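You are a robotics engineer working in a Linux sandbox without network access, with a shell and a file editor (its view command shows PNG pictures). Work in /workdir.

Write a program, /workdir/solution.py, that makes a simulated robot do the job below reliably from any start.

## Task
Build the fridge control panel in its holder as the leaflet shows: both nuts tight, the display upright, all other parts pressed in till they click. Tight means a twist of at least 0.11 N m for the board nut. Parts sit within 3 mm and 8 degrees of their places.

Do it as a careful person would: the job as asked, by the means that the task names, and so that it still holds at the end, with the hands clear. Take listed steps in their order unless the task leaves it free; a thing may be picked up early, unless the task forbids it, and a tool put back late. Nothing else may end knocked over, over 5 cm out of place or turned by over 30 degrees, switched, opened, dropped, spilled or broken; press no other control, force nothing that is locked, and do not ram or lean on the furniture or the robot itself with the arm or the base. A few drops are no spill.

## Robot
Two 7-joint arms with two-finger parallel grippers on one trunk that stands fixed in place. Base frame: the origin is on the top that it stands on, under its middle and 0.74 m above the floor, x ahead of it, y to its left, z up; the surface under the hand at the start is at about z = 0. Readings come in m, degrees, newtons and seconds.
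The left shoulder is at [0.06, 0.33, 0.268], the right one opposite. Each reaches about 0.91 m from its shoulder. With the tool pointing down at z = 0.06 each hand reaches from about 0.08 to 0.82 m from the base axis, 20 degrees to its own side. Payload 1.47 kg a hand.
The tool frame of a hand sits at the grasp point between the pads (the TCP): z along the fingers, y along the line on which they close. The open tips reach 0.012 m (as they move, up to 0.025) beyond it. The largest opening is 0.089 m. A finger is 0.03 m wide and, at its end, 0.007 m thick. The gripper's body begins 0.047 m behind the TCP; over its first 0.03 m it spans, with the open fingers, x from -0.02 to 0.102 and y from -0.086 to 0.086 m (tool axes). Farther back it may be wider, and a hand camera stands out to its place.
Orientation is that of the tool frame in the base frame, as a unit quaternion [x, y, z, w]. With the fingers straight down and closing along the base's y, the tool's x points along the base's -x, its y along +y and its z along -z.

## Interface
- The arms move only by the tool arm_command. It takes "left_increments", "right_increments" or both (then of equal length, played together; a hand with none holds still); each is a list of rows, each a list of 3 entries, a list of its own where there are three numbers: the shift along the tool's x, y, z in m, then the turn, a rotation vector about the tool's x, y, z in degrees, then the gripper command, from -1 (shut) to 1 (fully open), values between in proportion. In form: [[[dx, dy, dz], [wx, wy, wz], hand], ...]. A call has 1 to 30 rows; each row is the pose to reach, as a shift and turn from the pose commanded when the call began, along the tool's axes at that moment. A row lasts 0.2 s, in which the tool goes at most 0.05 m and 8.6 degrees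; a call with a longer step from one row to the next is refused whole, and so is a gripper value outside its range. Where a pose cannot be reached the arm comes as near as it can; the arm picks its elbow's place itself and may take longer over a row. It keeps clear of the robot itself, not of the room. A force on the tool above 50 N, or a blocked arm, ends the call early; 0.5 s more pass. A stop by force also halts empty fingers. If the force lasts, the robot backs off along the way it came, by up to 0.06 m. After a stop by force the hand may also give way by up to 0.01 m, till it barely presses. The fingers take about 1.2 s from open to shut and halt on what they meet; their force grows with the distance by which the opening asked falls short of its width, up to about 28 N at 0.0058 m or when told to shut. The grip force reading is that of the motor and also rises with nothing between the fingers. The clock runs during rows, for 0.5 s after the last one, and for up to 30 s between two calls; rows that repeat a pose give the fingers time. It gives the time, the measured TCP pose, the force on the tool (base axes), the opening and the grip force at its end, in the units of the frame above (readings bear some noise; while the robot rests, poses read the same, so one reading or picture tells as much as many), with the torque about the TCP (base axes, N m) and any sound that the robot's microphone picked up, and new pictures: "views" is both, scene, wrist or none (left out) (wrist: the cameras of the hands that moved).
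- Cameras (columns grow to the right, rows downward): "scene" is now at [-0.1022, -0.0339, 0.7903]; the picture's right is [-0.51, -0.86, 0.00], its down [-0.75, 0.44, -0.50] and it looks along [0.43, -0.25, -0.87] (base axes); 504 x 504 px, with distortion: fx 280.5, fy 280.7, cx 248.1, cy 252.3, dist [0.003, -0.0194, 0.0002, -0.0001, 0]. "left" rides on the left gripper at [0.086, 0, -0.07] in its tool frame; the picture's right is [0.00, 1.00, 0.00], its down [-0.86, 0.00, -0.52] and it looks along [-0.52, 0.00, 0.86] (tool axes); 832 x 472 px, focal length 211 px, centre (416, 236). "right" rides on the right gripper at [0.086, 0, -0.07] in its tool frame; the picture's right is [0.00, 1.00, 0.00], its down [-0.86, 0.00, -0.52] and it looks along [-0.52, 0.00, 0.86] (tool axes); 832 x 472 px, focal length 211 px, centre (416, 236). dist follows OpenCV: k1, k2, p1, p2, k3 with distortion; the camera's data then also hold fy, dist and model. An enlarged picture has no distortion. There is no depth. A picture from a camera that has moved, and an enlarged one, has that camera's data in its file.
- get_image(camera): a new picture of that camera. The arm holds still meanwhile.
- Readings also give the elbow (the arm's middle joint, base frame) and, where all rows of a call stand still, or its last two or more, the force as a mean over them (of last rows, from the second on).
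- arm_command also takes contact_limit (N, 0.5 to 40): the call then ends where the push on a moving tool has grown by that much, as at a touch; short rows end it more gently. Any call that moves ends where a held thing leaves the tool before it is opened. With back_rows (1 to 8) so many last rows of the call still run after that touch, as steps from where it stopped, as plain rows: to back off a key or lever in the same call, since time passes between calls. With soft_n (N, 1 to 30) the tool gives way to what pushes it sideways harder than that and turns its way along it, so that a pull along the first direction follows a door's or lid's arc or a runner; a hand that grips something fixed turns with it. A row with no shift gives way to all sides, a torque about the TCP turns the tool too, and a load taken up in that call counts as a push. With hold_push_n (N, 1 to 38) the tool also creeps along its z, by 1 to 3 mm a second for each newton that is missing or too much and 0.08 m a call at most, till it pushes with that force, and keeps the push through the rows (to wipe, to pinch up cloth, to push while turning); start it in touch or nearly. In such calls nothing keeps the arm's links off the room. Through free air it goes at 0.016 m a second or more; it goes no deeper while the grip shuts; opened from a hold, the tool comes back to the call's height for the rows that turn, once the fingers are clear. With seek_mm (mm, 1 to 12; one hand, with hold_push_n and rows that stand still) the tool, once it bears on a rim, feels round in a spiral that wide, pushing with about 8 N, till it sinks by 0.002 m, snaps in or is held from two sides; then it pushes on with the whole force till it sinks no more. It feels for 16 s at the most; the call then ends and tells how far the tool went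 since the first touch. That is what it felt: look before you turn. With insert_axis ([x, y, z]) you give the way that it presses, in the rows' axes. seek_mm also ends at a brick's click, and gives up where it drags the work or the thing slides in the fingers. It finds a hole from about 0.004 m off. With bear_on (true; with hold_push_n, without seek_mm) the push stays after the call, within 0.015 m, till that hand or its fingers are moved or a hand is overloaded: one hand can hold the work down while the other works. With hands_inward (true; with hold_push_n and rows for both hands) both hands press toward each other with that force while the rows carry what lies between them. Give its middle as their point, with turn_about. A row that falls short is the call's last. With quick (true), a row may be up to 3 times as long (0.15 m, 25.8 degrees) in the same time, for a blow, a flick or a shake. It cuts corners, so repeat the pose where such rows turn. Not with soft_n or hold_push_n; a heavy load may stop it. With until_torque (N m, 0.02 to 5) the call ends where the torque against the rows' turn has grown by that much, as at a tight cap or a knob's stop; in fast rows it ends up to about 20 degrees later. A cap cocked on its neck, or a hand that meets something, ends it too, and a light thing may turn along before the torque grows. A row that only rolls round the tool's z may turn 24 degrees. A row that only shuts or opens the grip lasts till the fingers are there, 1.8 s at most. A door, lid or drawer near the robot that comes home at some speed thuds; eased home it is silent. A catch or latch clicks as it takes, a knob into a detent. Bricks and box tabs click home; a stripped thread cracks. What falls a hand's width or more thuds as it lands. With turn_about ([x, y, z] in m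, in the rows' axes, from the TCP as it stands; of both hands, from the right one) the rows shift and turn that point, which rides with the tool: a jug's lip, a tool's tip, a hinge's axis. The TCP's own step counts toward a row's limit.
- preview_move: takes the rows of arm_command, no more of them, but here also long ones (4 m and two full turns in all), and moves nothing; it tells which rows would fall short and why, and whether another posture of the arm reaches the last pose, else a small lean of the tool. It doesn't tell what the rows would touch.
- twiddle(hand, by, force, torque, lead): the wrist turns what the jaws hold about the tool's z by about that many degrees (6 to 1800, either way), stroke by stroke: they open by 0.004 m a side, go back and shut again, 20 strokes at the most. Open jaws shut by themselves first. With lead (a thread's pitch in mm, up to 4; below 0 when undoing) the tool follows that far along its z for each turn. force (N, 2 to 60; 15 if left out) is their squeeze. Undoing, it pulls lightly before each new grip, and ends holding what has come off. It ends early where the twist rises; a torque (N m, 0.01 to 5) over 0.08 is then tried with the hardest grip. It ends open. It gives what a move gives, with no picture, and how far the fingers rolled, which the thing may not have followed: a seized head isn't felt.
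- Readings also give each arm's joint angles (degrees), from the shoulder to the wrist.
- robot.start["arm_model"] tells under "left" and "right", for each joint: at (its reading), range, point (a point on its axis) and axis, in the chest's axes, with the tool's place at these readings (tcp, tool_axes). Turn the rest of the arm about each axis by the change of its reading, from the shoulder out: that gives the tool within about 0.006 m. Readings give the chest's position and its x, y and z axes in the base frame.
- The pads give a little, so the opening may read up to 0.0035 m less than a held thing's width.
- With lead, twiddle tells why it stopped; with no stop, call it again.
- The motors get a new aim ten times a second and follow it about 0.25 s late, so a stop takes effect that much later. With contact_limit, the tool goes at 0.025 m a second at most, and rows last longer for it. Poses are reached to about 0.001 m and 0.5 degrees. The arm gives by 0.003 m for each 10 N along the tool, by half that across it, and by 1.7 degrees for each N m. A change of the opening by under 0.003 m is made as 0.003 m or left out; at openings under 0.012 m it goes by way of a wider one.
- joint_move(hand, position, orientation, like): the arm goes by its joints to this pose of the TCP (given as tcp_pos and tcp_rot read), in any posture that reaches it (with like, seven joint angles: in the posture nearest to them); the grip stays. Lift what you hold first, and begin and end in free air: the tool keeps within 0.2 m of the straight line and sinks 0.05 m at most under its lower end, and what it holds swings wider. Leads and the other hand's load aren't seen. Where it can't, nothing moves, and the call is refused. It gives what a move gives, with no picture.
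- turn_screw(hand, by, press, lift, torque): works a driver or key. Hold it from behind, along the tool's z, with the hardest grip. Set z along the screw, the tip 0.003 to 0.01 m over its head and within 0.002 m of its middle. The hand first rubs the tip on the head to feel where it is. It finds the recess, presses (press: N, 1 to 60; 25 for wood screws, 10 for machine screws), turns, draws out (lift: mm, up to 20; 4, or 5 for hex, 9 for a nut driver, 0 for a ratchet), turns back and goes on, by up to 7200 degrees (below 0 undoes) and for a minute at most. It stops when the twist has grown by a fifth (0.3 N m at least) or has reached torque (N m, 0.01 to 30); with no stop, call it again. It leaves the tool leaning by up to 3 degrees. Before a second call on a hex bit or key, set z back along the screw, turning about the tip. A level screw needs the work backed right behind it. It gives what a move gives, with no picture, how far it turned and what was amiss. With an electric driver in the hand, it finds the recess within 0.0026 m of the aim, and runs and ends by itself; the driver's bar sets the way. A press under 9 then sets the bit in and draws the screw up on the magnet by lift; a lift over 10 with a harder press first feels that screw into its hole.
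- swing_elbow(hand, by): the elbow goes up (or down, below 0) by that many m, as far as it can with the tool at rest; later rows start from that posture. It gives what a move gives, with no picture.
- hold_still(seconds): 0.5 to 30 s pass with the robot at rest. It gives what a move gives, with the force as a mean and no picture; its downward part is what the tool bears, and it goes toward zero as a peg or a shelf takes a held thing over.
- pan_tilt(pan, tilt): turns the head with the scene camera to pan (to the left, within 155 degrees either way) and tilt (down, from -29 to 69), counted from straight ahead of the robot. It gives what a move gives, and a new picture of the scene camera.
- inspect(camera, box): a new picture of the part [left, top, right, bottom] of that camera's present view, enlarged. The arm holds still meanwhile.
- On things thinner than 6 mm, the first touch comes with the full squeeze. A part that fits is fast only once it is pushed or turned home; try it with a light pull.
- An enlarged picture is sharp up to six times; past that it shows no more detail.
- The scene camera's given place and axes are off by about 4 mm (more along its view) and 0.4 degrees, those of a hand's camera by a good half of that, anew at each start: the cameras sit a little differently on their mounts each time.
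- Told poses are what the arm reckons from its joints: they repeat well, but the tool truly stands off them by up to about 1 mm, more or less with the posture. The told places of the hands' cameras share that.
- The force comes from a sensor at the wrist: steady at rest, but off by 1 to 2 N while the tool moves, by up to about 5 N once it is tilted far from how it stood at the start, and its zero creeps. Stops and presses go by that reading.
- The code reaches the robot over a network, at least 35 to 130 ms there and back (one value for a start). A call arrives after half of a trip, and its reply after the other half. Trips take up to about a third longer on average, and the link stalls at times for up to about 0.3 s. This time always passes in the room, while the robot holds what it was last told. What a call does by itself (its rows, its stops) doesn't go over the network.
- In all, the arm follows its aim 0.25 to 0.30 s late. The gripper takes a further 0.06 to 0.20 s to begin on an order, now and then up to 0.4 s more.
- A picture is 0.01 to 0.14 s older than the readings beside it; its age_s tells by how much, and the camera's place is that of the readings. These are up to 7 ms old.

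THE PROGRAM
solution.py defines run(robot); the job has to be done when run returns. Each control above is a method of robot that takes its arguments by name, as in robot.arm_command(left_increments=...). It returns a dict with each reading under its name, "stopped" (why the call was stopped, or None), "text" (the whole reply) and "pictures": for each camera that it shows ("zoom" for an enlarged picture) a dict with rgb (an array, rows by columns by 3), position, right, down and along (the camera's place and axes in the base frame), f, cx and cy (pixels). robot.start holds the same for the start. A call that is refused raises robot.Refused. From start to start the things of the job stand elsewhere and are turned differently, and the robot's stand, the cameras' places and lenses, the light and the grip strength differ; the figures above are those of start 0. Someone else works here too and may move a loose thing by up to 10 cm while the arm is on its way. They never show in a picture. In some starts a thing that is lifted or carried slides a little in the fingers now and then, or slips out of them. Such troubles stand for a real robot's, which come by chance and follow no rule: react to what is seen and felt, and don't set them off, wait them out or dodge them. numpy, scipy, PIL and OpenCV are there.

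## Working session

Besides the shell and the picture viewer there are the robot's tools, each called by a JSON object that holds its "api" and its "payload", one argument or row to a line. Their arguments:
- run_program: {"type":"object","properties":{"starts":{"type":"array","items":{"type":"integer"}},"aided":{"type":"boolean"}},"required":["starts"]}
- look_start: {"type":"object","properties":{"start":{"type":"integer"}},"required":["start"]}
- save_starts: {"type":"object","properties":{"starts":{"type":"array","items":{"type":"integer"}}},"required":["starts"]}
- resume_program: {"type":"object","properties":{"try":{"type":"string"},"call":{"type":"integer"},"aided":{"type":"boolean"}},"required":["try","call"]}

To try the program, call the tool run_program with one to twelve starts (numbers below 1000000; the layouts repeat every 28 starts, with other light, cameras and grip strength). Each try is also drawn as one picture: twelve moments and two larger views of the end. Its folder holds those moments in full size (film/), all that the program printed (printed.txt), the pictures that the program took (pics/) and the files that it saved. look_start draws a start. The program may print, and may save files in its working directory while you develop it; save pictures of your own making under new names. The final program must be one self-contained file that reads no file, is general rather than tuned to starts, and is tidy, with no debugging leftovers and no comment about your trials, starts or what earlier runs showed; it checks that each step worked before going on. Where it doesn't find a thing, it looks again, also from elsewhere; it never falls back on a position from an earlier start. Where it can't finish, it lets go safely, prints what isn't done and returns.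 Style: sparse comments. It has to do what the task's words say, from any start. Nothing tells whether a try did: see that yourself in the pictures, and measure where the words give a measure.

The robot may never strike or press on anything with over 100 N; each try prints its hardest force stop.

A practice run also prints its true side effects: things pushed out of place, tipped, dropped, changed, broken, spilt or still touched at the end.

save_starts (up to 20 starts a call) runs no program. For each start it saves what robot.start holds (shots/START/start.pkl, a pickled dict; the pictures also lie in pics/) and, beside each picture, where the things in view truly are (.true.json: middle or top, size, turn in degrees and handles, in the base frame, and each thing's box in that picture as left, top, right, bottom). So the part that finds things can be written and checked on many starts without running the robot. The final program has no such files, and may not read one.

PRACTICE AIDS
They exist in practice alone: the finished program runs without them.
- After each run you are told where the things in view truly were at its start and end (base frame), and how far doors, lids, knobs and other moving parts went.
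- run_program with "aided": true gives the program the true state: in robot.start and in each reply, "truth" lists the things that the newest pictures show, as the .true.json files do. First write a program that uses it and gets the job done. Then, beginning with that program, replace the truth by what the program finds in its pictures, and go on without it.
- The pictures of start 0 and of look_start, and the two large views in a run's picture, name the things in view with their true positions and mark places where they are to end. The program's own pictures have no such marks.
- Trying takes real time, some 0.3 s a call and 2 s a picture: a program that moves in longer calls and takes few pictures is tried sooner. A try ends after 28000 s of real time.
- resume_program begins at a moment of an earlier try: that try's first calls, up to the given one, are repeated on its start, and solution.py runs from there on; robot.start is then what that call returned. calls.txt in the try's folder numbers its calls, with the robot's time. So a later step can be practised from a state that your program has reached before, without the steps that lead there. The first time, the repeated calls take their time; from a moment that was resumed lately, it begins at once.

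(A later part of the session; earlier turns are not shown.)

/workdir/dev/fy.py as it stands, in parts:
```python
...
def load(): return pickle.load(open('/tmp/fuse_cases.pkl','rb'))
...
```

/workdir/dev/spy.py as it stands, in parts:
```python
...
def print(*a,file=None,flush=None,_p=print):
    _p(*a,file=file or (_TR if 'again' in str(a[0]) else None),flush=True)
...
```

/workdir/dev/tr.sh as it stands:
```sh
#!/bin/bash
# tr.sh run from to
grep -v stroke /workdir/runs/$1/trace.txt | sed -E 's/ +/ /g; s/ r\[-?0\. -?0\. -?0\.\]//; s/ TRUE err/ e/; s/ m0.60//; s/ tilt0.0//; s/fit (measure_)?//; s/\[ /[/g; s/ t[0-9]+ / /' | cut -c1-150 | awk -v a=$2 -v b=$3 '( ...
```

```bash
cd /workdir && for s in 293 302 303 304 307; do echo "== $s"; cat runs/040_start$s/printed.txt | cut -c1-120; grep -E "RAISE|touch .*|screw" runs/040_start$s/trace.txt | sed -E 's/ +/ /g' | cut -c1-110 | head -24; done
```

```text
== 293
The panel is built.
 150 t240 RAISE screw Trouble forced
 161 t253 RAISE take Stuck the nut holds on to the panel
 168 t264 touch 3.6
 274 t460 touch -0.6
 274 t460 screw None
 414 t708 RAISE screw Trouble forced
 425 t722 RAISE take Stuck the nut holds on to the panel
 431 t732 touch 1.0
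 466 t785 touch -0.8
 466 t785 screw None
 500 t829 touch 4.1
 553 t890 touch 1.0
 592 t940 touch 1.3
 630 t989 touch 1.2
 672 t1054 touch 0.5
== 302
The panel is built.
 159 t252 RAISE screw Trouble forced
 170 t265 RAISE take Stuck the nut holds on to the panel
 179 t277 touch 3.4
 277 t454 touch 0.4
 277 t454 screw None
 422 t711 RAISE screw Trouble forced
 433 t725 RAISE take Stuck the nut holds on to the panel
 439 t736 touch 1.4
 475 t788 touch 1.2
 475 t788 screw None
 525 t851 touch 4.3
 559 t910 RAISE fit Trouble the right arm was stopped on its way
 657 t1054 touch 0.0
 662 t1062 RAISE fit Misfit the buzzer does not click
 742 t1212 RAISE take Trouble the buzzer is not where it was seen
 800 t1301 touch 2.1
 843 t1356 touch 0.7
 863 t1387 RAISE take Trouble the display is not in the fingers
 929 t1486 touch 2.3
== 303
The panel is built.
 129 t207 RAISE screw Trouble forced
 140 t221 RAISE take Stuck the nut holds on to the panel
 147 t232 touch 2.8
 245 t433 touch 0.5
 245 t433 screw None
 406 t732 RAISE screw Trouble forced
 419 t749 RAISE take Stuck the nut holds on to the panel
 427 t761 touch -0.1
 462 t818 touch 0.3
 462 t818 screw None
 495 t858 touch 4.2
 531 t912 touch 1.2
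 570 t962 touch 1.1
 604 t1008 touch 1.2
== 304
The panel is built.
 132 t212 RAISE screw Trouble forced
 146 t229 RAISE take Stuck the nut holds on to the panel
 155 t241 touch 4.0
 260 t425 touch 0.5
 260 t425 screw None
 401 t677 RAISE screw Trouble forced
 414 t693 RAISE take Stuck the nut holds on to the panel
 423 t706 touch 0.7
 461 t763 touch 0.7
 461 t763 screw None
 495 t803 touch 5.1
 510 t822 RAISE take Trouble the fingers do not get round the buzzer
 543 t868 touch 2.7
 599 t952 touch 1.3
 658 t1040 touch 1.9
 675 t1060 RAISE take Trouble the cover is not where it was seen
 712 t1116 touch 1.2
== 307
The panel is built.
 47 t77 RAISE fit Trouble the right arm was stopped on its way
 96 t162 RAISE take Trouble the nut is not where it was seen
 176 t299 RAISE screw Trouble forced
 192 t324 RAISE take Stuck the nut holds on to the panel
 200 t336 touch 2.7
 298 t542 touch -0.3
 298 t542 screw None
 444 t811 RAISE screw Trouble forced
 457 t828 RAISE take Stuck the nut holds on to the panel
 463 t839 touch 0.1
 500 t898 touch 0.1
 500 t898 screw None
 549 t960 touch 3.0
 607 t1050 touch 0.1
 647 t1104 touch 0.8
 713 t1191 touch 1.0
 753 t1250 touch 0.2
```

```bash
cd /workdir && bash dev/tr.sh 040_start302 526 805 | cut -c1-150; python - <<'E'
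import pickle
for d,k in (('040_start302',559),('040_start307',47)):
    L=pickle.load(open(f'/workdir/runs/{d}/log.pkl','rb'))
    for j in range(k-2,k+2):
        n,kw,r=L[j]; print(d,j,n,r.get('stopped'),r.get('right_tcp_pos'),r.get('right_contact_force'),r.get('right_opening'),r.get('heard'))
E
```

```text
 526 HEARD snap
 527 push True ((12, 20, 28, 37),)
 529 refine fuse s0.93 n96 d[0.9 0.9 0. ] e[0.5 -0.4 0. ] yaw-0.2 tilt16 z[0.034, 0.042]
 534 best sight buzzer s0.79 n70 d[1.2 -0. 0. ] e[-0.2 0.4 -0.5] yaw0.0 tilt0 z[0.0, 0.017]
 539 take == buzzer right g16@0,0,13 o15.6 lean25 q[43. 11. 1. 138. -158. -51. 27.]
 545 put_down 
 550 best sight buzzer s0.89 n70 d[0.7 -0.7 0. ] e[-0.3 -0.7 -0.5] yaw0.0 tilt0 z[0.0, 0.017]
 558 take == buzzer right g16@0,0,13 o16.0 lean0 q[49. 3. 27. 138. -2. 40. 123.]
 559 STOP joint_move stopped (right hand): the held thing left the tool; the commanded pose is now the measured one
 559 RAISE Trouble the right arm was stopped on its way
 564 examine 0.09 1s buzzer/lying [258.8 26.3 0. ] e[-0.2 0.3 0. ] yaw-89.2 tilt90 z[-0.003, 0.019]
 568 examine 0.04 2s buzzer/lying [259. 26. 0.] e[0. 0. 0.] yaw-89.4 tilt90 z[-0.003, 0.019]
 568 search buzzer/lying [259. 26. 0.] e[0. 0. 0.] yaw-89.4 tilt90 z[-0.003, 0.019]
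 572 best sight buzzer/lying s0.97 n70 d[0.1 0.5 0. ] e[0.1 0.5 0. ] yaw-89.4 tilt90 z[-0.003, 0.019]
 578 take == buzzer right g16@0,0,13 o15.6 lean0 q[42. 1. 19. 140. -1. 39. -30.]
 584 put_down 
 589 best sight buzzer/lying s0.82 n70 d[3.3 0.3 0. ] e[1.3 -0.7 0. ] yaw-90.0 tilt90 z[-0.003, 0.019]
 593 take == buzzer right g16@-3.0000000000000018,0,13 o16.0 lean58 q[69. 31. 22. 112. -57. 88. 151.]
 600 tip_over 
 605 examine 0.04 2s buzzer [160.6 66.3 0. ] e[-0.4 0.3 -0.5] yaw0.0 tilt180 z[0.0, 0.017]
 608 best sight buzzer s0.84 n70 d[0.1 -0.1 0. ] e[-0.3 0.2 -0.5] yaw0.0 tilt180 z[0.0, 0.017]
 613 take == buzzer right g16@0,0,13 o15.6 lean0 q[68. 1. 8. 140. -0. 39. 121.]
 616 measure_hold buzzer s0.00 hold[-0.1 0. 32.8] e[-0.5 -0.1 0.3] yaw0.0 tilt180 z[0.064, 0.081]
 621 measure_hold buzzer s0.00 hold[-0.1 0. 32.8] e[0. -0.6 0.2] yaw0.0 tilt180 z[0.038, 0.055]
 630 measure_hold buzzer s0.00 hold[-0.1 0. 32.8] e[-0.2 -0.9 0.1] yaw0.0 tilt180 z[0.038, 0.055]
 639 measure_hold buzzer s0.00 hold[-0.1 0. 32.8] e[-0.6 -0.8 -0.3] yaw0.0 tilt180 z[0.038, 0.055]
 648 push False ((9, 16),)
 657 touch 0.0
 662 push False ((12, 20, 28, 37),)
 662 RAISE Misfit the buzzer does not click
 667 examine 0.04 3s buzzer/inverted [316.5 -132.3 28.4] e[-0.5 -0.3 -0.1] yaw0.0 tilt180 z[0.029, 0.046]
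 670 best sight buzzer/inverted s0.87 n52 d[-0. 0.1 0. ] e[-0.5 -0.2 -0.1] yaw0.0 tilt180 z[0.029, 0.046]
 675 take == buzzer right g16@0,0,13 o15.6 lean0 q[39. -15. -1. 157. -0. 38. 128.]
 681 put_down 
 686 best sight buzzer/inverted s0.82 n70 d[0.3 2.4 0. ] e[0.3 2.4 -0.5] yaw0.0 tilt180 z[0.0, 0.017]
 693 take == buzzer right g16@0,0,13 o15.6 lean58 q[11. 7. -19. 147. 69. 67. -152.]
 700 tip_over /lying
 705 examine 0.04 2s buzzer/lying [405.2 -228.4 0. ] e[-0.8 0.6 0. ] yaw-90.4 tilt90 z[-0.002, 0.017]
 708 best sight buzzer/lying s0.96 n70 d[0.9 -0.7 0. ] e[0.1 -0.2 0. ] yaw-90.5 tilt90 z[-0.002, 0.017]
 712 take == buzzer right g16@0,0,13 o15.6 lean0 q[18. -7. -2. 150. -0. 38. 51.]
 718 put_down 
 722 best sight buzzer/lying s0.94 n70 d[0.1 -0.7 0. ] e[-0.9 -0.7 0. ] yaw-89.8 tilt90 z[-0.002, 0.017]
 727 take == buzzer right g16@-3.0000000000000018,0,13 o15.6 lean58 q[49. 23. -6. 123. -37. 83. 153.]
 734 tip_over 
 739 examine 0.04 2s buzzer [409.7 -133.1 8.2] e[-0.3 -0.1 7.7] yaw0.0 tilt0 z[0.0, 0.017]
 742 best sight buzzer s0.40 n70 d[0.7 -1.5 0. ] e[0.4 -1.5 7.7] yaw0.0 tilt0 z[0.0, 0.017]
 742 RAISE take Trouble the buzzer is not where it was seen
 746 examine 0.09 7s buzzer/lying [323.2 -210.3 29. ] e[-86.8 -77.3 28. ] yaw131.4 tilt0 z[0.0, 0.017]
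 750 examine 0.04 7s NO e[-86.8 -77.3 28. ] yaw131.4 tilt0 z[0.0, 0.017]
 758 examine 0.04 2s NO e[-42.5 267.3 -1. ] yaw101.8 tilt0 z[0.0, 0.017]
 769 examine 0.04 1s buzzer [409.9 -133.3 0. ] e[-0.1 -0.3 -0.5] yaw0.0 tilt0 z[0.0, 0.017]
 769 search buzzer [409.9 -133.3 0. ] e[-0.1 -0.3 -0.5] yaw0.0 tilt0 z[0.0, 0.017]
 772 best sight buzzer s0.97 n70 d[0.5 0.3 0. ] e[0.3 0. -0.5] yaw0.0 tilt0 z[0.0, 0.017]
 777 take == buzzer right g16@0,0,13 o16.0 lean0 q[-1. -1. 30. 142. 1. 39. 118.]
 779 measure_hold buzzer s0.00 hold[0.9 -0. 32.7] e[-0. -1.6 0.8] yaw0.0 tilt0 z[0.063, 0.08]
 783 measure_hold buzzer s0.00 hold[0.9 -0. 32.7] e[-0.7 -1. 1.1] yaw0.0 tilt0 z[0.037, 0.054]
 791 push False ((9, 16),)
 800 touch 2.1
 803 HEARD snap
 804 push True ((12, 20, 28, 37),)
040_start302 557 inspect None None None None None
040_start302 558 arm_command None [0.16, 0.0759, 0.0974] [0.2, 0.8, -0.2] 0.016 None
040_start302 559 joint_move stopped (right hand): the held thing left the tool; the commanded pose is now the measured one [0.2647, -0.0215, 0.098] [0.1, 0.8, -0.3] 0.0 None
040_start302 560 arm_command None [0.2649, -0.0205, 0.0981] [0.1, 1.0, -0.3] 0.0289 None
040_start307 45 arm_command None [0.2105, -0.0491, 0.0792] [-0.1, 0.0, -0.9] 0.03 None
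040_start307 46 joint_move None [0.272, -0.1021, 0.0813] [0.1, 0.0, -0.6] 0.03 None
040_start307 47 joint_move stopped (right hand): the held thing left the tool; the commanded pose is now the measured one [0.3155, -0.1675, 0.0794] [-0.2, 0.2, -0.2] 0.0 None
040_start307 48 arm_command None [0.3155, -0.1675, 0.0793] [0.1, 0.4, -0.3] 0.0427 None
```

```bash
cd /workdir && cat src/40_bench.py; sed -n 120,147p src/14_kinds.py
```

```text
# ---------------------------------------------------------------- getting to know the bench

LOOKOUTS = [  # x, distance from the wall, z, heading, lean
    (0.28, 0.2, 0.28, 180, 0.35), (0.28, 0.5, 0.28, 180, 0.35), (0.41, 0.5, 0.28, 180, 0), (0.41, 0.2, 0.28, 180, 0),
    (0.42, 0.3, 0.22, 90, 0), (0.42, 0.42, 0.22, -90, 0), (0.27, 0.55, 0.22, 90, 0), (0.27, 0.2, 0.22, 0, 0),
    (0.27, 0.4, 0.22, -90, 0)]
FUSE_IN_REST = Pose((0, 0, 11.8 * MM))


class Bench(Pilot):
    """What stands where."""

    def __init__(self, robot):
        super().__init__(robot)
        self.holder, self.board, self.cover = Thing(HOLDER, fitted=True), Thing(BOARD), Thing(COVER)
        self.fuse_rest, self.fuse = Thing(FUSE_REST), Thing(FUSE)
        self.display, self.relay, self.buzzer = Thing(DISPLAY), Thing(RELAY), Thing(BUZZER)
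        self.nuts, self.caps = [Thing(NUT), Thing(NUT)], [Thing(kind) for kind in CAPS]
        self.things = [self.holder, self.board, self.cover, self.fuse_rest, self.fuse, self.display, self.relay,
                       *self.nuts, *self.caps, self.buzzer]
        self.wall = self.leaflet = self.clutter = None
        self.last_seen = {}
        self.unseen = []  # blocks for what the board has hidden
        self.ghosts = []  # what was taken for a thing from afar and was none
        self.active = self.left

    @property
    def area(self):
        return (0.03, self.wall + 0.005), (0.64, self.wall + 0.75)

    def furnish(self):
        """Sets the room's blocks; what has not been seen yet counts as taken."""
        bench, wall = Block.between((-1, -2, -1), (2, 2, -0.002)), Block.between((-2, -3, -1), (2, self.wall, 2))
        self.room = [bench, wall, *STAND]
        if self.leaflet is None:
            self.room += [Block.between((0.56, -2, 0), (2, 2, 2)), Block.between((0.13, -2, 0), (2, 2, 0.16))]
            return
        beyond = self.area[1][1]
        self.room += [Block.between((-0.215, 0, -0.06), (0.215, 0.31, 0.002), self.leaflet @ LEAFLET_LEAN),
                      Block.between((self.leaflet.p[0] + 0.15, -2, 0), (2, 2, 2)),
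                      Block.between((0.15, beyond + 0.02, 0), (2, 2, 0.16)),
                      Block.between((self.leaflet.p[0] - 0.02, beyond - 0.02, 0), (2, 2, 0.3))]

    def prepare(self):
        self.wall = find_wall(self.right.view(self.right.first))
        if self.wall is None:
            self.wall = find_wall(self.right.enlarge((0, 0), (500, 280)))
        if self.wall is None:
            raise GiveUp('the edge of the bench is not in sight')
        self.furnish()
        for arm in (self.left, self.right):
            arm.tint = bench_tint(arm.view(arm.first), self.wall)
            if not arm.calibrate():
                self.go(arm, [Pose(arm.tool.p + (0, 0.03, 0.02), tool_down(np.pi, (0.4, 0)))])
                if not arm.calibrate():
                    raise GiveUp(f'the {arm.side} camera does not show its fingers')
        self.use(self.right)
        self.survey()

    def park(self, arm):
        ys = (0.33,) if arm is self.left else (self.wall + 0.13, self.wall + 0.18)
        self.go(arm, [Pose((x, y, 0.42), tool_down(np.pi)) for x in (0.33, 0.42) for y in ys])

    def use(self, arm):
        if arm is not self.active:
            self.park(self.active)
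            self.active = arm

    def lookouts(self, near=None):
        """Pictures of the bench from above, those from near a pose first."""
        self.use(self.right)
        poses = [Pose((x, self.wall + y, z), tool_down(np.radians(heading), (lean, 0)))
                 for x, y, z, heading, lean in LOOKOUTS]
        if near is not None:
            poses[:4] = sorted(poses[:4], key=lambda pose: np.linalg.norm((pose.p - near.p)[:2]))
        for pose in poses:
            self.right.set_grip(FULL_OPENING)
            try:
                self.go(self.right, [pose, pose.shifted((0.03, 0, 0.03))])
            except Trouble:
                continue
            yield self.right.enlarge((156, 0), (676, 295)).behind([(Balls(self.left.balls()), Pose())])

    def screened(self, views, margin=4, skip=()):
        """The views without the arms' feet, the leaflet and the things that are known."""
        screens = [(thing.kind.screen(margin), thing.pose) for thing in self.known(skip)]
        foot = Shape().solid(circle(0, 0, 140, 12), -1, 20)
        screens += [(foot, Pose(arm.chain.shoulder * [1, 1, 0])) for arm in (self.left, self.right)]
        if self.leaflet:
            screens.append((Shape().solid(rectangle(0, 150, 430, 300), 0, 300), self.leaflet))
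        return [view.behind(screens) for view in views]

    def detect(self, views, thing, least):
        if thing is self.fuse and self.fuse_rest.pose:
            pose, fit = refine(views, FUSE, self.fuse_rest.pose @ FUSE_IN_REST, 2.5 * MM)
            if fit.score > 0.4 or not thing.strayed:
                thing.pose = pose
                return
        views = self.screened(views, skip=self.things if thing.kind.long else ())
        for level in (0, 0.02) if thing.strayed and thing.kind.long else [0]:
            found, worth = find(views, thing.forms, *self.area, level)
            if worth > least:
                (thing.kind, thing.pose), least = found, worth

    def detect_on_top(self, views, thing, least):
        """Looks for a small thing on the long ones."""
        long = [other for other in self.known() if other.kind.long]
        views = self.screened(views, skip=long)
        for other in [other for other in long if not other.fitted] + [other for other in long if other.fitted][-1:]:
            corners = other.pose(other.kind.corners(0.03))
            level = other.pose.p[2] + other.kind.height + 6 * MM * (other is self.holder)
            found, worth = find(views, thing.forms, corners.min(0), corners.max(0), level)
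            if worth > least:
                (thing.kind, thing.pose), least = found, worth

    def survey(self):
        views = []
        for view in self.lookouts():
            views.append(view)
            if len(views) < 4:
                continue
            if not self.holder.pose:
                self.detect(views, self.holder, 0.25)
                if not self.holder.pose:
                    continue
            self.leaflet = self.leaflet or find_leaflet(views[2:], self.holder.pose)
            for thing in self.things:
                if not thing.pose:
                    self.detect(views, thing, 0.2 if thing.kind.long else 0.28)
            if self.leaflet and all(thing.pose for thing in self.things):
                break
        if not self.leaflet:
            raise GiveUp('the holder or the leaflet is not in sight')
        self.clutter = Clutter(self.screened(views, 8), *self.area)
        self.unseen = [Block(self.board.pose, np.array([0.15, 0.03, 0.03]))] if self.board.pose else []
        self.furnish()

    def bears(self, thing, foot):
        """Whether there is something at a place on which a thing could lie."""
        return foot[2] < 0.015 or block_gaps(np.r_[foot, 0][None], self.blocks([thing]))[0] < 0.008

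    def bare(self, thing, spots):
        """How far the bench is bare round spots on it, but for the thing."""
        blocks = self.room[1:] + self.unseen + self.blocks([thing])
        return np.minimum(self.clutter.gap(spots), block_gaps(np.c_[spots + EZ * MM, np.zeros(len(spots))], blocks))

    def examine(self, thing, near, radius=0.04):
        """Looks round a pose from two places above it; tells whether the thing is there, and notes how it lies."""
        self.use(self.right)
        arm, views = self.right, []
        spot = Pose.flat(*near.p[:2], min(near.p[2], 0.03), 0)
        poses = [Pose(spot.p + EZ * (height + 0.6 * radius), tool_down(yaw)) @ Pose(-EX * (ahead - 0.45 * radius))
                 for height, ahead in ((0.08, 0.085), (0.13, 0.1), (0.13, 0.04)) for yaw in np.arange(8) * np.pi / 4]
        for _ in range(2):
            with contextlib.suppress(Trouble):
                self.go(arm, poses)
            views.append(arm.look(spot(np.c_[circle(0, 0, 2 * radius + 0.03, 8), np.zeros(8)])).behind(self.ghosts))
            poses = [arm.tool @ Pose(aside) for aside in (0.05 * EY, -0.05 * EY, 0.05 * EX)]
        bases = [other for other in self.things if other.kind.long or other in (thing, self.fuse_rest)]
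        views = self.screened(views, 1, bases)
        found = find_near(views, thing.forms, near, radius, lambda foot: self.bears(thing, foot))
        if not found:
            return False
        thing.kind, thing.pose = found
        on_bench = thing.pose.shifted(-EZ * thing.pose.p[2])
        if thing.pose.p[2] < (6 if self.bare(thing, on_bench.p[None])[0] > 0.01 else 2.5) * MM:
            thing.pose = on_bench
        if thing.kind.tipping and abs(wrap(thing.pose.yaw - near.yaw)) > np.pi / 2:
            thing.pose = thing.pose @ HALF_TURN
        return True

    def search(self, thing):
        """Looks for a thing that is not where it was: close round the place where it was lost, then from higher up."""
        near, long = self.last_seen.get(thing), thing.kind.long
        thing.strayed = True
        if near and not long and self.examine(thing, near, 0.09):
            guess, thing.pose = thing.pose, None
            if self.examine(thing, guess):
                return
        views, dismissed = [], list(self.ghosts)
        for view in self.lookouts(near):
            views.append(view)
            if thing is self.fuse:
                self.detect(views, self.fuse_rest, 0.35)
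            least = 0.4 if len(views) < 4 else 0.2 if len(views) < 8 else 0.12
            for _ in range(2 * (len(views) > long)):
                screens = dismissed + [(self.clutter, Pose())] * (len(views) < 7 and not long)
                fresh = [view.behind(screens) for view in views]
                self.detect(fresh, thing, least)
                if not thing.pose and not long and len(views) > 3:
                    self.detect_on_top(fresh, thing, least)
                if not thing.pose:
                    break
                guess, thing.pose = thing.pose, thing.pose if long else None
                if long or self.examine(thing, guess):
                    return
                dismissed.append((thing.kind.screen(4), guess))
        failure, self.ghosts = Trouble if self.ghosts else GiveUp, []
        raise failure(f'the {thing.kind.name} is nowhere to be seen')

    def close_view(self, arm, points, skip):
        """A picture of points, without what other things hide."""
        near = [thing for thing in self.known(skip)
                if thing.kind.long or np.linalg.norm(thing.pose.p - points[0]) < 0.2]
        return arm.look(points).behind([(thing.kind.shape, thing.pose) for thing in near])

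    def free_spots(self, thing, count):
        """Bare places of the bench near a thing, where the right hand works with ease."""
        low, high = self.area
        spots = ground(np.arange(0.12, 0.48, 0.01), np.arange(low[1] + 0.07, high[1] - 0.05, 0.01), 0).reshape(-1, 3)
        gaps = self.bare(thing, spots) - thing.kind.size[0] * MM / 2
        radius, stretch = (np.linalg.norm((spots - arm.chain.shoulder)[:, :2], axis=1)
                           for arm in (self.right, self.active))
        cost = np.linalg.norm(spots - thing.pose.p, axis=1) + 8 * np.maximum(0.035 - gaps, 0)
        cost += 5 * np.maximum(0.27 - radius, 0) + 5 * np.maximum(stretch - 0.6, 0)
        chosen = []
        for spot in spots[gaps > 0.012][np.argsort(cost[gaps > 0.012])]:
            if len(chosen) < count and all(np.linalg.norm(spot - other) > 0.05 for other in chosen):
                chosen.append(spot)
        return chosen

HOLDER = Kind('holder', holder_shape(), (342, 78, 20), coloured(50, 20, 0.07, 0.2), 1, rim=8,
              boxes=((0, 342, 78, 20), (0, 310, 47, 26), (0, 380, 22, 5), (-138, 6, 6, 39), (138, 6, 6, 39)))
BOARD_GRIPS = [  # by the display's socket, the relay's socket, the switches and their stems
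    Grip(30.1, 4, 3), Grip(26.1, -62, 3, stances=STEEP),
    Grip(11.5, 65, 3, stances=UPRIGHT), Grip(11.5, 91, 3, stances=UPRIGHT), Grip(11.5, 78, 3, stances=STEEP),
    Grip(5, 65, 12, levels=True, stances=UPRIGHT), Grip(5, 91, 12, levels=True, stances=UPRIGHT),
    Grip(5, 52, 12, levels=True), Grip(5, 104, 12, levels=True)]
BOARD = Kind('board', board_shape(), (300, 42, 2), coloured(177, 22, 0.1), 1, BOARD_GRIPS,
             propped=True, boxes=((0, 300, 42, 2), (78, 64, 12, 26), (-98, 41, 14, 14), (-18, 114, 30, 7)))
COVER = Kind('cover', cover_shape(), (320, 56, 34), cream, 1, [Grip(56, along, 21) for along in (0, -70, 70)])
FUSE_REST = Kind('fuse rest', fuse_rest_shape(), (50, 30, 14), coloured(50, 20, 0.07, 0.18), 2,
                 boxes=((0, 50, 30, 3), (0, 32, 22, 14)))
FUSE = Kind('fuse', fuse_shape(), (32, 6.2, 6), white, 2, [Grip(6.2, 0, -0.5), Grip(32, 0, -0.5, 90)])
DISPLAY = Kind('display', display_shape(), (48, 24, 18), digits, 1, [Grip(24, 0, 8), Grip(48, 0, 8, 90)])
RELAY = Kind('relay', relay_shape(), (20, 20, 18), coloured(-104, 9, 0.2), 4, [Grip(20, 0, 8)])
BUZZER = Kind('buzzer', round_shape(16, 17, -BRIGHT, 0.35), (16, 16, 17), black, 0, [Grip(16, 0, 8)])
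NUT = Kind('nut', nut_shape(), (20, 20, 11), coloured(71, 9, 0.2), 0, [Grip(20, 0, 3)])
CAPS = [Kind(f'{name} cap', round_shape(15, 15.3, colour, 0), (15, 15, 16), likeness, 0, [Grip(15, 0, 8.5)])
        for name, colour, likeness in (('orange', ORANGE, coloured(52, 11, 0.25)),
                                       ('blue', BLUE, coloured(-117, 9, 0.2)),
                                       ('green', GREEN, coloured(150, 18, 0.16)))]
FORMS = {kind.name: (kind, fallen(kind, 3), fallen(kind, 2)) for kind in (DISPLAY, RELAY, BUZZER, NUT, *CAPS)}
PROPPED_COVER = replace(COVER, propped=True)
PLATE, NUT_PAIR, LEAFLET = plate_shape(), nut_pair_shape(), leaflet_shape()
STUD = Shape(1.0).prism(circle(0, 0, 5.1, 24), 0, 10.3, -GREEN, foot=False, bevel=0.2).done()
STEM = Shape(1.0).patch(circle(0, 0, 5, 24), 0, BRIGHT).done()
HALF_TURN = Pose(R=turn(EZ * np.pi))
```

```bash
cd /workdir && cat src/15_find.py src/12_shapes.py
```

```text
# ---------------------------------------------------------------- finding things on the bench

def ground(xs, ys, z):
    return np.stack([*np.meshgrid(xs, ys, indexing='ij'), np.full((len(xs), len(ys)), z)], -1)


def bench_tint(view, wall):
    points = ground(np.arange(0.1, 0.5, 0.005), np.arange(wall + 0.03, wall + 0.65, 0.005), 0)
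    return grey_tint(view.sample(view.project(points))[view.shows(points)])


def find_wall(view):
    """The y of the foot of the wall on the right: a long straight step from light to dark."""
    ys = np.arange(-0.3, -0.95, -0.002)
    points = ground(np.arange(0, 0.56, 0.01), ys, 0)
    light, seen = np.log(view.sample(view.project(points)).mean(2) + 8), view.shows(points)
    seen = seen[:, :-5] & seen[:, 5:]
    votes = (np.clip((light[:, :-5] - light[:, 5:]) / 0.2, 0, 1) * seen).sum(0)
    long = np.flatnonzero(votes > np.maximum(0.8 * seen.sum(0), 24))
    return ys[long[0]] - 0.012 if len(long) else None


def find_leaflet(views, holder):
    """The foot of the leaflet, which stands behind the holder."""
    search = [(0.021, 0.003), (0.045, 0.003), (0.14, 0.02)]
    fits = [fit_pose(views, LEAFLET, Pose.flat(holder.p[0] + x, holder.p[1] + y, 0, -np.pi / 2),
                     spread=(0.05, 0.1, 0.2), search=search, reach=(3 * MM, 2 * MM))
            for x in (0.18, 0.22, 0.26) for y in (-0.085, 0, 0.085)]
    pose, fit = max(fits, key=lambda found: found[1].score)
    return pose if fit.score > 0.3 else None


def plan(views, xs, ys, z, measure, frame=Pose()):
    """A measure of the colours on a level plane of a frame, as a mean over the views that see each spot."""
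    points = frame(ground(xs, ys, z))
    total, weights = np.zeros((2, len(xs), len(ys)), np.float32)
    for view in views:
        weight = cv2.resize(view.shows(points[::3, ::3]).astype(np.float32), (len(ys), len(xs)))
        weight /= ((points - view.camera.p) ** 2).sum(-1) ** 2
        total += weight * measure(view.sample(view.project(points)), xs[1] - xs[0])
        weights += weight
    return total / (weights + 1e-6)


def stencil(kind, yaw, cell):
    """Positive on a thing's footprint, negative round it."""
    half = np.array(kind.size[:2]) / 2
    span = int((np.hypot(*half) + 14) * MM / cell)
    local = ground(*[np.arange(-span, span + 1) * cell / MM] * 2, 0) @ turn(EZ * yaw)
    beyond = (np.abs(local[..., :2]) - half).max(-1) if kind.turns else np.linalg.norm(local, axis=-1) - half[0]
    core = (beyond < 0) & (beyond > -(kind.rim or 99))
    ring = ((beyond > 5) & (beyond < 12)) | ((kind.rim > 0) & (beyond < -kind.rim - 6))
    return (core / core.sum() - ring / ring.sum()).astype(np.float32)


def candidates(views, kind, low, high, level):
    """Poses at which the views show a patch of the thing's colour and size, with their strength."""
    cell = (3 if kind.long else 2) * MM
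    xs, ys = np.arange(low[0], high[0], cell), np.arange(low[1], high[1], cell)
    fused = plan(views, xs, ys, level + 0.012 * kind.propped + kind.height * (0.8 if kind.long else 0.5), kind.likeness)
    yaws = np.radians(np.arange(0, 180 / max(kind.turns / 2, 1), 2 if kind.long else 15) if kind.turns else [0])
    scores = np.array([cv2.filter2D(fused, -1, stencil(kind, yaw, cell), borderType=cv2.BORDER_CONSTANT)
                       for yaw in yaws])
    best = scores.max(0)
    for _ in range(5):
        i, j = np.unravel_index(best.argmax(), best.shape)
        if best[i, j] < 0.12:
            return
        yield Pose.flat(xs[i], ys[j], level, yaws[scores[:, i, j].argmax()]), best[i, j]
        best[np.hypot(*np.meshgrid(xs - xs[i], ys - ys[j], indexing='ij')) < 0.3 * sum(kind.size[:2]) * MM + 0.008] = 0


def propped(views, kind, pose):
    """Lifts and pitches a long thing till its colour matches in all views."""
    weights = stencil(kind, 0, 3 * MM)
    xs, used = (np.arange(len(weights)) - len(weights) // 2) * 3 * MM, weights.any(0)

    def posed(x):
        return pose @ Pose(x[:3] * 0.012, turn(EZ * x[3] * 0.07) @ turn(EY * x[4] * 0.07))

    def mismatch(x):
        return -(plan(views, xs, xs[used], kind.height, kind.likeness, posed(x)) * weights[:, used]).sum()

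    simplex = np.vstack([np.zeros(5), np.eye(5)]) + [0, 0, 1, 0, 0]
    options = {'initial_simplex': simplex, 'xatol': 0.03}
    return posed(minimize(mismatch, simplex[0], method='Nelder-Mead', options=options).x)


def refine(views, kind, pose, slack):
    """Fits a thing that lies within slack of a pose."""
    if not kind.long:
        search = [(slack, 0.7 * MM)] * 2 + [(min(40 * slack, 0.2) * bool(kind.turns), 0.04)]
        return fit_pose(views, kind.shape, pose, FLAT, (2 * slack, 2 * slack, 0.2 if kind.turns else 1e-6), search)
    free, spread = (FREE, (0.02, 0.02, 0.01, 0.15, 0.05, 0.05)) if kind.propped else (FLAT, (0.02, 0.02, 0.05))
    spans = {0: (2 * slack, MM), 1: (slack, MM), 5: (5 * slack, 0.006)}
    search = [spans.get(axis, (0, 1)) for axis in free]
    return fit_pose(views, kind.shape, pose, free, spread, search, Pose.flat(*pose.p, pose.yaw), reach=LONG_REACH)


def fit_between_pads(view, kind, pose, along, down):
    """Fits a small thing in the grip, which may be off by so much along the pads and in height."""
    search = [(1.5 * along, 0.5 * MM), (0, 1), (1.5 * down, 0.5 * MM), (0, 1)]
    return fit_pose([view], kind.shape, pose, LEVEL, (along, 0.5 * MM, down, 0.01 if kind.turns else 1e-6), search,
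                    Pose.flat(*pose.p, pose.yaw))


def lies(kind, pose):
    """The ways in which a thing may lie on a patch."""
    yaws = {1: (0, np.pi), 4: (0, 0.4, 0.8, 1.2)}.get(kind.turns, [0])
    if kind.tipping and kind.turns:
        yaws = np.radians(np.arange(0, 360 / kind.turns, 30))
    rolls = (0, 0.35, -0.35) if kind.propped else [0]
    return [pose @ Pose(R=turn(EZ * yaw) @ turn(EX * roll)) for yaw in yaws for roll in rolls]


def best_fit(views, guesses, slack):
    """The kind, pose and fit of the best guess, each being a kind and a pose; a near tie goes to the first."""
    fits = [(kind, *refine(views, kind, pose, slack)) for kind, pose in guesses]
    merits = np.array([fit.score + 0.3 * fit.share(MARK) for *_, fit in fits])
    merits += [0.04 * (kind is fits[0][0]) + 0.04 * (abs(wrap(pose.yaw - fits[0][1].yaw)) < 0.3)
               for kind, pose, _ in fits]
    return fits[merits.argmax()]


def find(views, forms, low, high, level=0.0):
    """The form and the pose of the best match for a thing in an area, and how good it is."""
    found, worth = None, 0.0
    for patch, strength in candidates(views, forms[0], low, high, level):
        if strength * 0.9 > worth:
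            if forms[0].propped:
                patch = propped(views, forms[0], patch)
            kind, pose, fit = best_fit(views, [(form, pose) for form in forms for pose in lies(form, patch)], 5 * MM)
            if fit.score > 0.4 and strength * fit.score > worth:
                found, worth = (kind, pose), strength * fit.score
    return found, worth


def find_near(views, forms, near, radius, bears):
    """The form and the pose of a small thing that two close views show near a pose, at whatever height."""
    patches = [(patch, strength) for level in np.arange(0, 0.06, 0.006)
               for patch, strength in candidates(views, forms[0], near.p - radius, near.p + radius, level)
               if bears(patch.p)]
    found, worth = None, 0.2
    for patch, strength in [(near, 0.3)] + sorted(patches, key=lambda each: -each[1])[:24]:
        if strength > worth:
            kind, pose, _ = best_fit(views, [(form, pose) for form in forms for pose in lies(form, patch)], 5 * MM)
            pose, fit = fit_pose(views, kind.shape, pose, LEVEL, (0.003, 0.003, 0.003, 0.05 if kind.turns else 1e-6))
            score = fit.score * min(fit.share(BAND) / 0.6, 1.25)
            if score > 0.55 and strength * score > worth:
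                found, worth = (kind, pose), strength * score
    return found


class Clutter:
    """How far each spot of the bench is from anything that does not look like bare bench."""
    CELL = 3 * MM

    def __init__(self, views, low, high):
        def odd(rgb, _cell):
            light = np.log(rgb.mean(2) + 10)
            return np.clip(np.maximum(hue_of(rgb)[1] / 0.04, np.abs(light - cv2.blur(light, (7, 7))) / 0.07) - 1, 0, 1)

        self.low = np.array(low)
        share = plan(views, np.arange(low[0], high[0], self.CELL), np.arange(low[1], high[1], self.CELL), 0.004, odd)
        taken = cv2.morphologyEx((share > 0.45).astype(np.uint8), cv2.MORPH_OPEN, np.ones((2, 2)))
        self.gaps = cv2.distanceTransform(1 - taken, cv2.DIST_L2, 5) * self.CELL

    def gap(self, points):
        cells = np.rint((points[..., :2] - self.low) / self.CELL).astype(int)
        cells = np.clip(cells, 0, np.subtract(self.gaps.shape, 1))
        return self.gaps[cells[..., 0], cells[..., 1]]

    def hides(self, _eye, points):
        return self.gap(points) == 0


# ---------------------------------------------------------------- the things of the job
# Lengths are in mm; x runs along the panel, and z is 0 at a thing's foot.

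STUDS, KEYS = (-138, 138), (52, 78, 104)
MARK = 1  # tag of the edges that tell one end of a thing from the other
BAND = 2  # tag of the edges that tell the fuse from a pale strip


def arrow(tip, base, y):
    return np.array([[tip, y], [base, y - 3.9], [base, y + 3.9]])


def finger_shape(opening):
    """Both fingers in the tool frame."""
    finger = Shape(1.0).prism(rectangle(0, 1.025, 31.55, 2.05), 0.87, 39.2, -BRIGHT, bevel=0.2)
    finger.prism(rectangle(0, 4.43, 30.9, 4.76), 2.8, 40.9, -BRIGHT)
    finger.prism(rectangle(0, 10.35, 14.5, 7.05), 11.7, 34, -BRIGHT)
    tips = Pose((0.87 * MM, 0, tip_depth(opening)), turn(EX * np.pi))
    shape = Shape(1.0)
    for side in (0, np.pi):
        shape.add(finger, tips @ Pose(R=turn(EZ * side)) @ Pose((0, opening / 2, 0)))
    return shape.done()


def hand_screen(opening):
    """What the hand hides from its own camera, in the tool frame."""
    gap, tip = opening / 2 / MM, tip_depth(opening) / MM
    links = Shape().solid(np.array([[8, -75], [52, -75], [gap + 20, tip - 32], [gap, tip - 32]]), -13, 13)
    half = Shape().solid(rectangle(0, gap + 3.5, 34, 8.4), tip - 42, tip + 0.3)
    half.solid(rectangle(0, gap + 10, 18, 10), tip - 42, tip - 10).add(links, Pose(R=np.c_[EY, EZ, EX]))
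    return Shape().solid(rectangle(0, 0, 80, 110), -150, -50).add(half).add(half, Pose(R=turn(EZ * np.pi)))


def plate_shape():
    shape = Shape(2.5).patch(arrow(-149.6, -134.9, -17.1), 23.3, RED, MARK).solid(rectangle(0, 0, 326, 62), 0, 18)
    for side, stud in zip((-1, 1), STUDS):
        shape.patch(rectangle(0, side * 11, 250, 5.6), 25.6).patch(circle(stud, 0, 17.9, 24), 25.9)
        shape.prism(circle(stud, 0, 5.1, 12), 26, 38, foot=False)
    return shape.done()


def holder_shape():
    frame = Shape(2.5).socket(rectangle(0, 0, 328.1, 63.8), rectangle(0, 0, 341.4, 76.9), 0, 19.2)
    return frame.add(plate_shape()).done()


def board_shape():
    shape = Shape().prism(rectangle(0, 0, 300, 42), 0, 2, GREEN).patch(arrow(-149, -134.4, -16.2), 2, RED, MARK)
    for x in (-67, -57, -35.5, -28.5, -4, 28):
        shape.patch(rectangle(x, 0, 2.7, 8.4), 2, RED)
    for x in STUDS:
        shape.patch(circle(x, 0, 6.9, 12), 2, -GREEN)
    shape.socket(rectangle(-62, 0, 21.3, 21.3), rectangle(-62, 0, 26.1, 26.1), 2, 7.3, MARK)
    shape.socket(circle(-32, 0, 17.2, 24), circle(-32, 0, 23.4, 24), 2, 7.3, MARK)
    shape.socket(rectangle(12, 0, 49.3, 25.3), rectangle(12, 0, 54.1, 30.1), 2, 7.3)
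    for x in KEYS:
        shape.prism(rectangle(x, 0, 11.5, 11.5), 2, 7, -GREEN).solid(circle(x, 0, 5, 8), 7, 26)
    for x in (-112.7, -83.3):
        shape.prism(rectangle(x, 0, 11, 13.6), 2, 13.3, -GREEN)
    return shape.done()


def fuse_shape():
    tube = Shape(1.0).prism(circle(0, 0, 6.5, 24), -16, 16)
    shape = Shape(1.0).add(tube, Pose((0, 0, 3 * MM), turn(EY * np.pi / 2)))
    for side in (-1, 1):
        shape.line((side * 9.7, -2, 5.7), (side * 9.7, 2, 5.7), -side * EX, tag=BAND)
    shape.done()
    shape.colour[np.abs(shape.points[:, 0]) < 9.5 * MM] = BRIGHT
    return shape


def fuse_rest_shape():
    shape = Shape(1.5).prism(rectangle(0, 0, 50, 30), 0, 2.7, RED)
    for x, y in itertools.product((-12, 12), (-7.4, 7.4)):
        shape.prism(rectangle(x, y, 8, 7), 2.7, 13.8, foot=False, creases=True)
    return shape.done()


def display_shape():
    shape = Shape(1.5).prism(rectangle(0, 0, 48, 24), 0, 18, -BRIGHT, creases=True, bevel=0.45)
    return shape.patch(rectangle(0, -9.6, 42.6, 2.5), 18, BRIGHT, MARK).done()


def cover_shape():
    shape = Shape(2.5).prism(rectangle(0, 0, 320, 56), 0, 33.8, creases=True)
    shape.patch(rectangle(12, 0, 48.5, 25.5), 33.8, -BRIGHT)
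    for x in KEYS:
        shape.patch(circle(x, 0, 17.1, 24), 33.8, -BRIGHT, MARK)
    return shape.done()


def nut_shape():
    shape = Shape(1.0).prism(circle(0, 0, 20.1), 0, 11, YELLOW, bevel=0.45)
    return shape.patch(circle(0, 0, 4.9, 12), 11, -BRIGHT).done()


def nut_pair_shape():
    shape = Shape(1.0)
    for stud in STUDS:
        shape.add(nut_shape(), Pose((stud * MM, 0, 28.5 * MM)))
    return shape.done()


def round_shape(diameter, height, colour, bevel):
    return Shape(1.0).prism(circle(0, 0, diameter), 0, height, colour, bevel=bevel).done()


def relay_shape():
    return Shape(1.0).prism(rectangle(0, 0, 20, 20), 0, 18, BLUE, creases=True, bevel=0.35).done()


LEAFLET_LEAN = Pose(R=turn(EX * np.radians(62)))


def leaflet_shape():
    """The ruled sheet, which leans back from its foot."""
    sheet = Shape(8.0).patch(rectangle(0, 148.5, 420, 297), 0)
    for x in (-202, -121.5, -40.5, 40.5, 121.5, 202):
        sheet.line((x, 8, 0), (x, 272, 0), EX)
    for y in (8, 140, 272):
        sheet.line((-202, y, 0), (202, y, 0), EY)
    return Shape(8.0).add(sheet, LEAFLET_LEAN).done()
```

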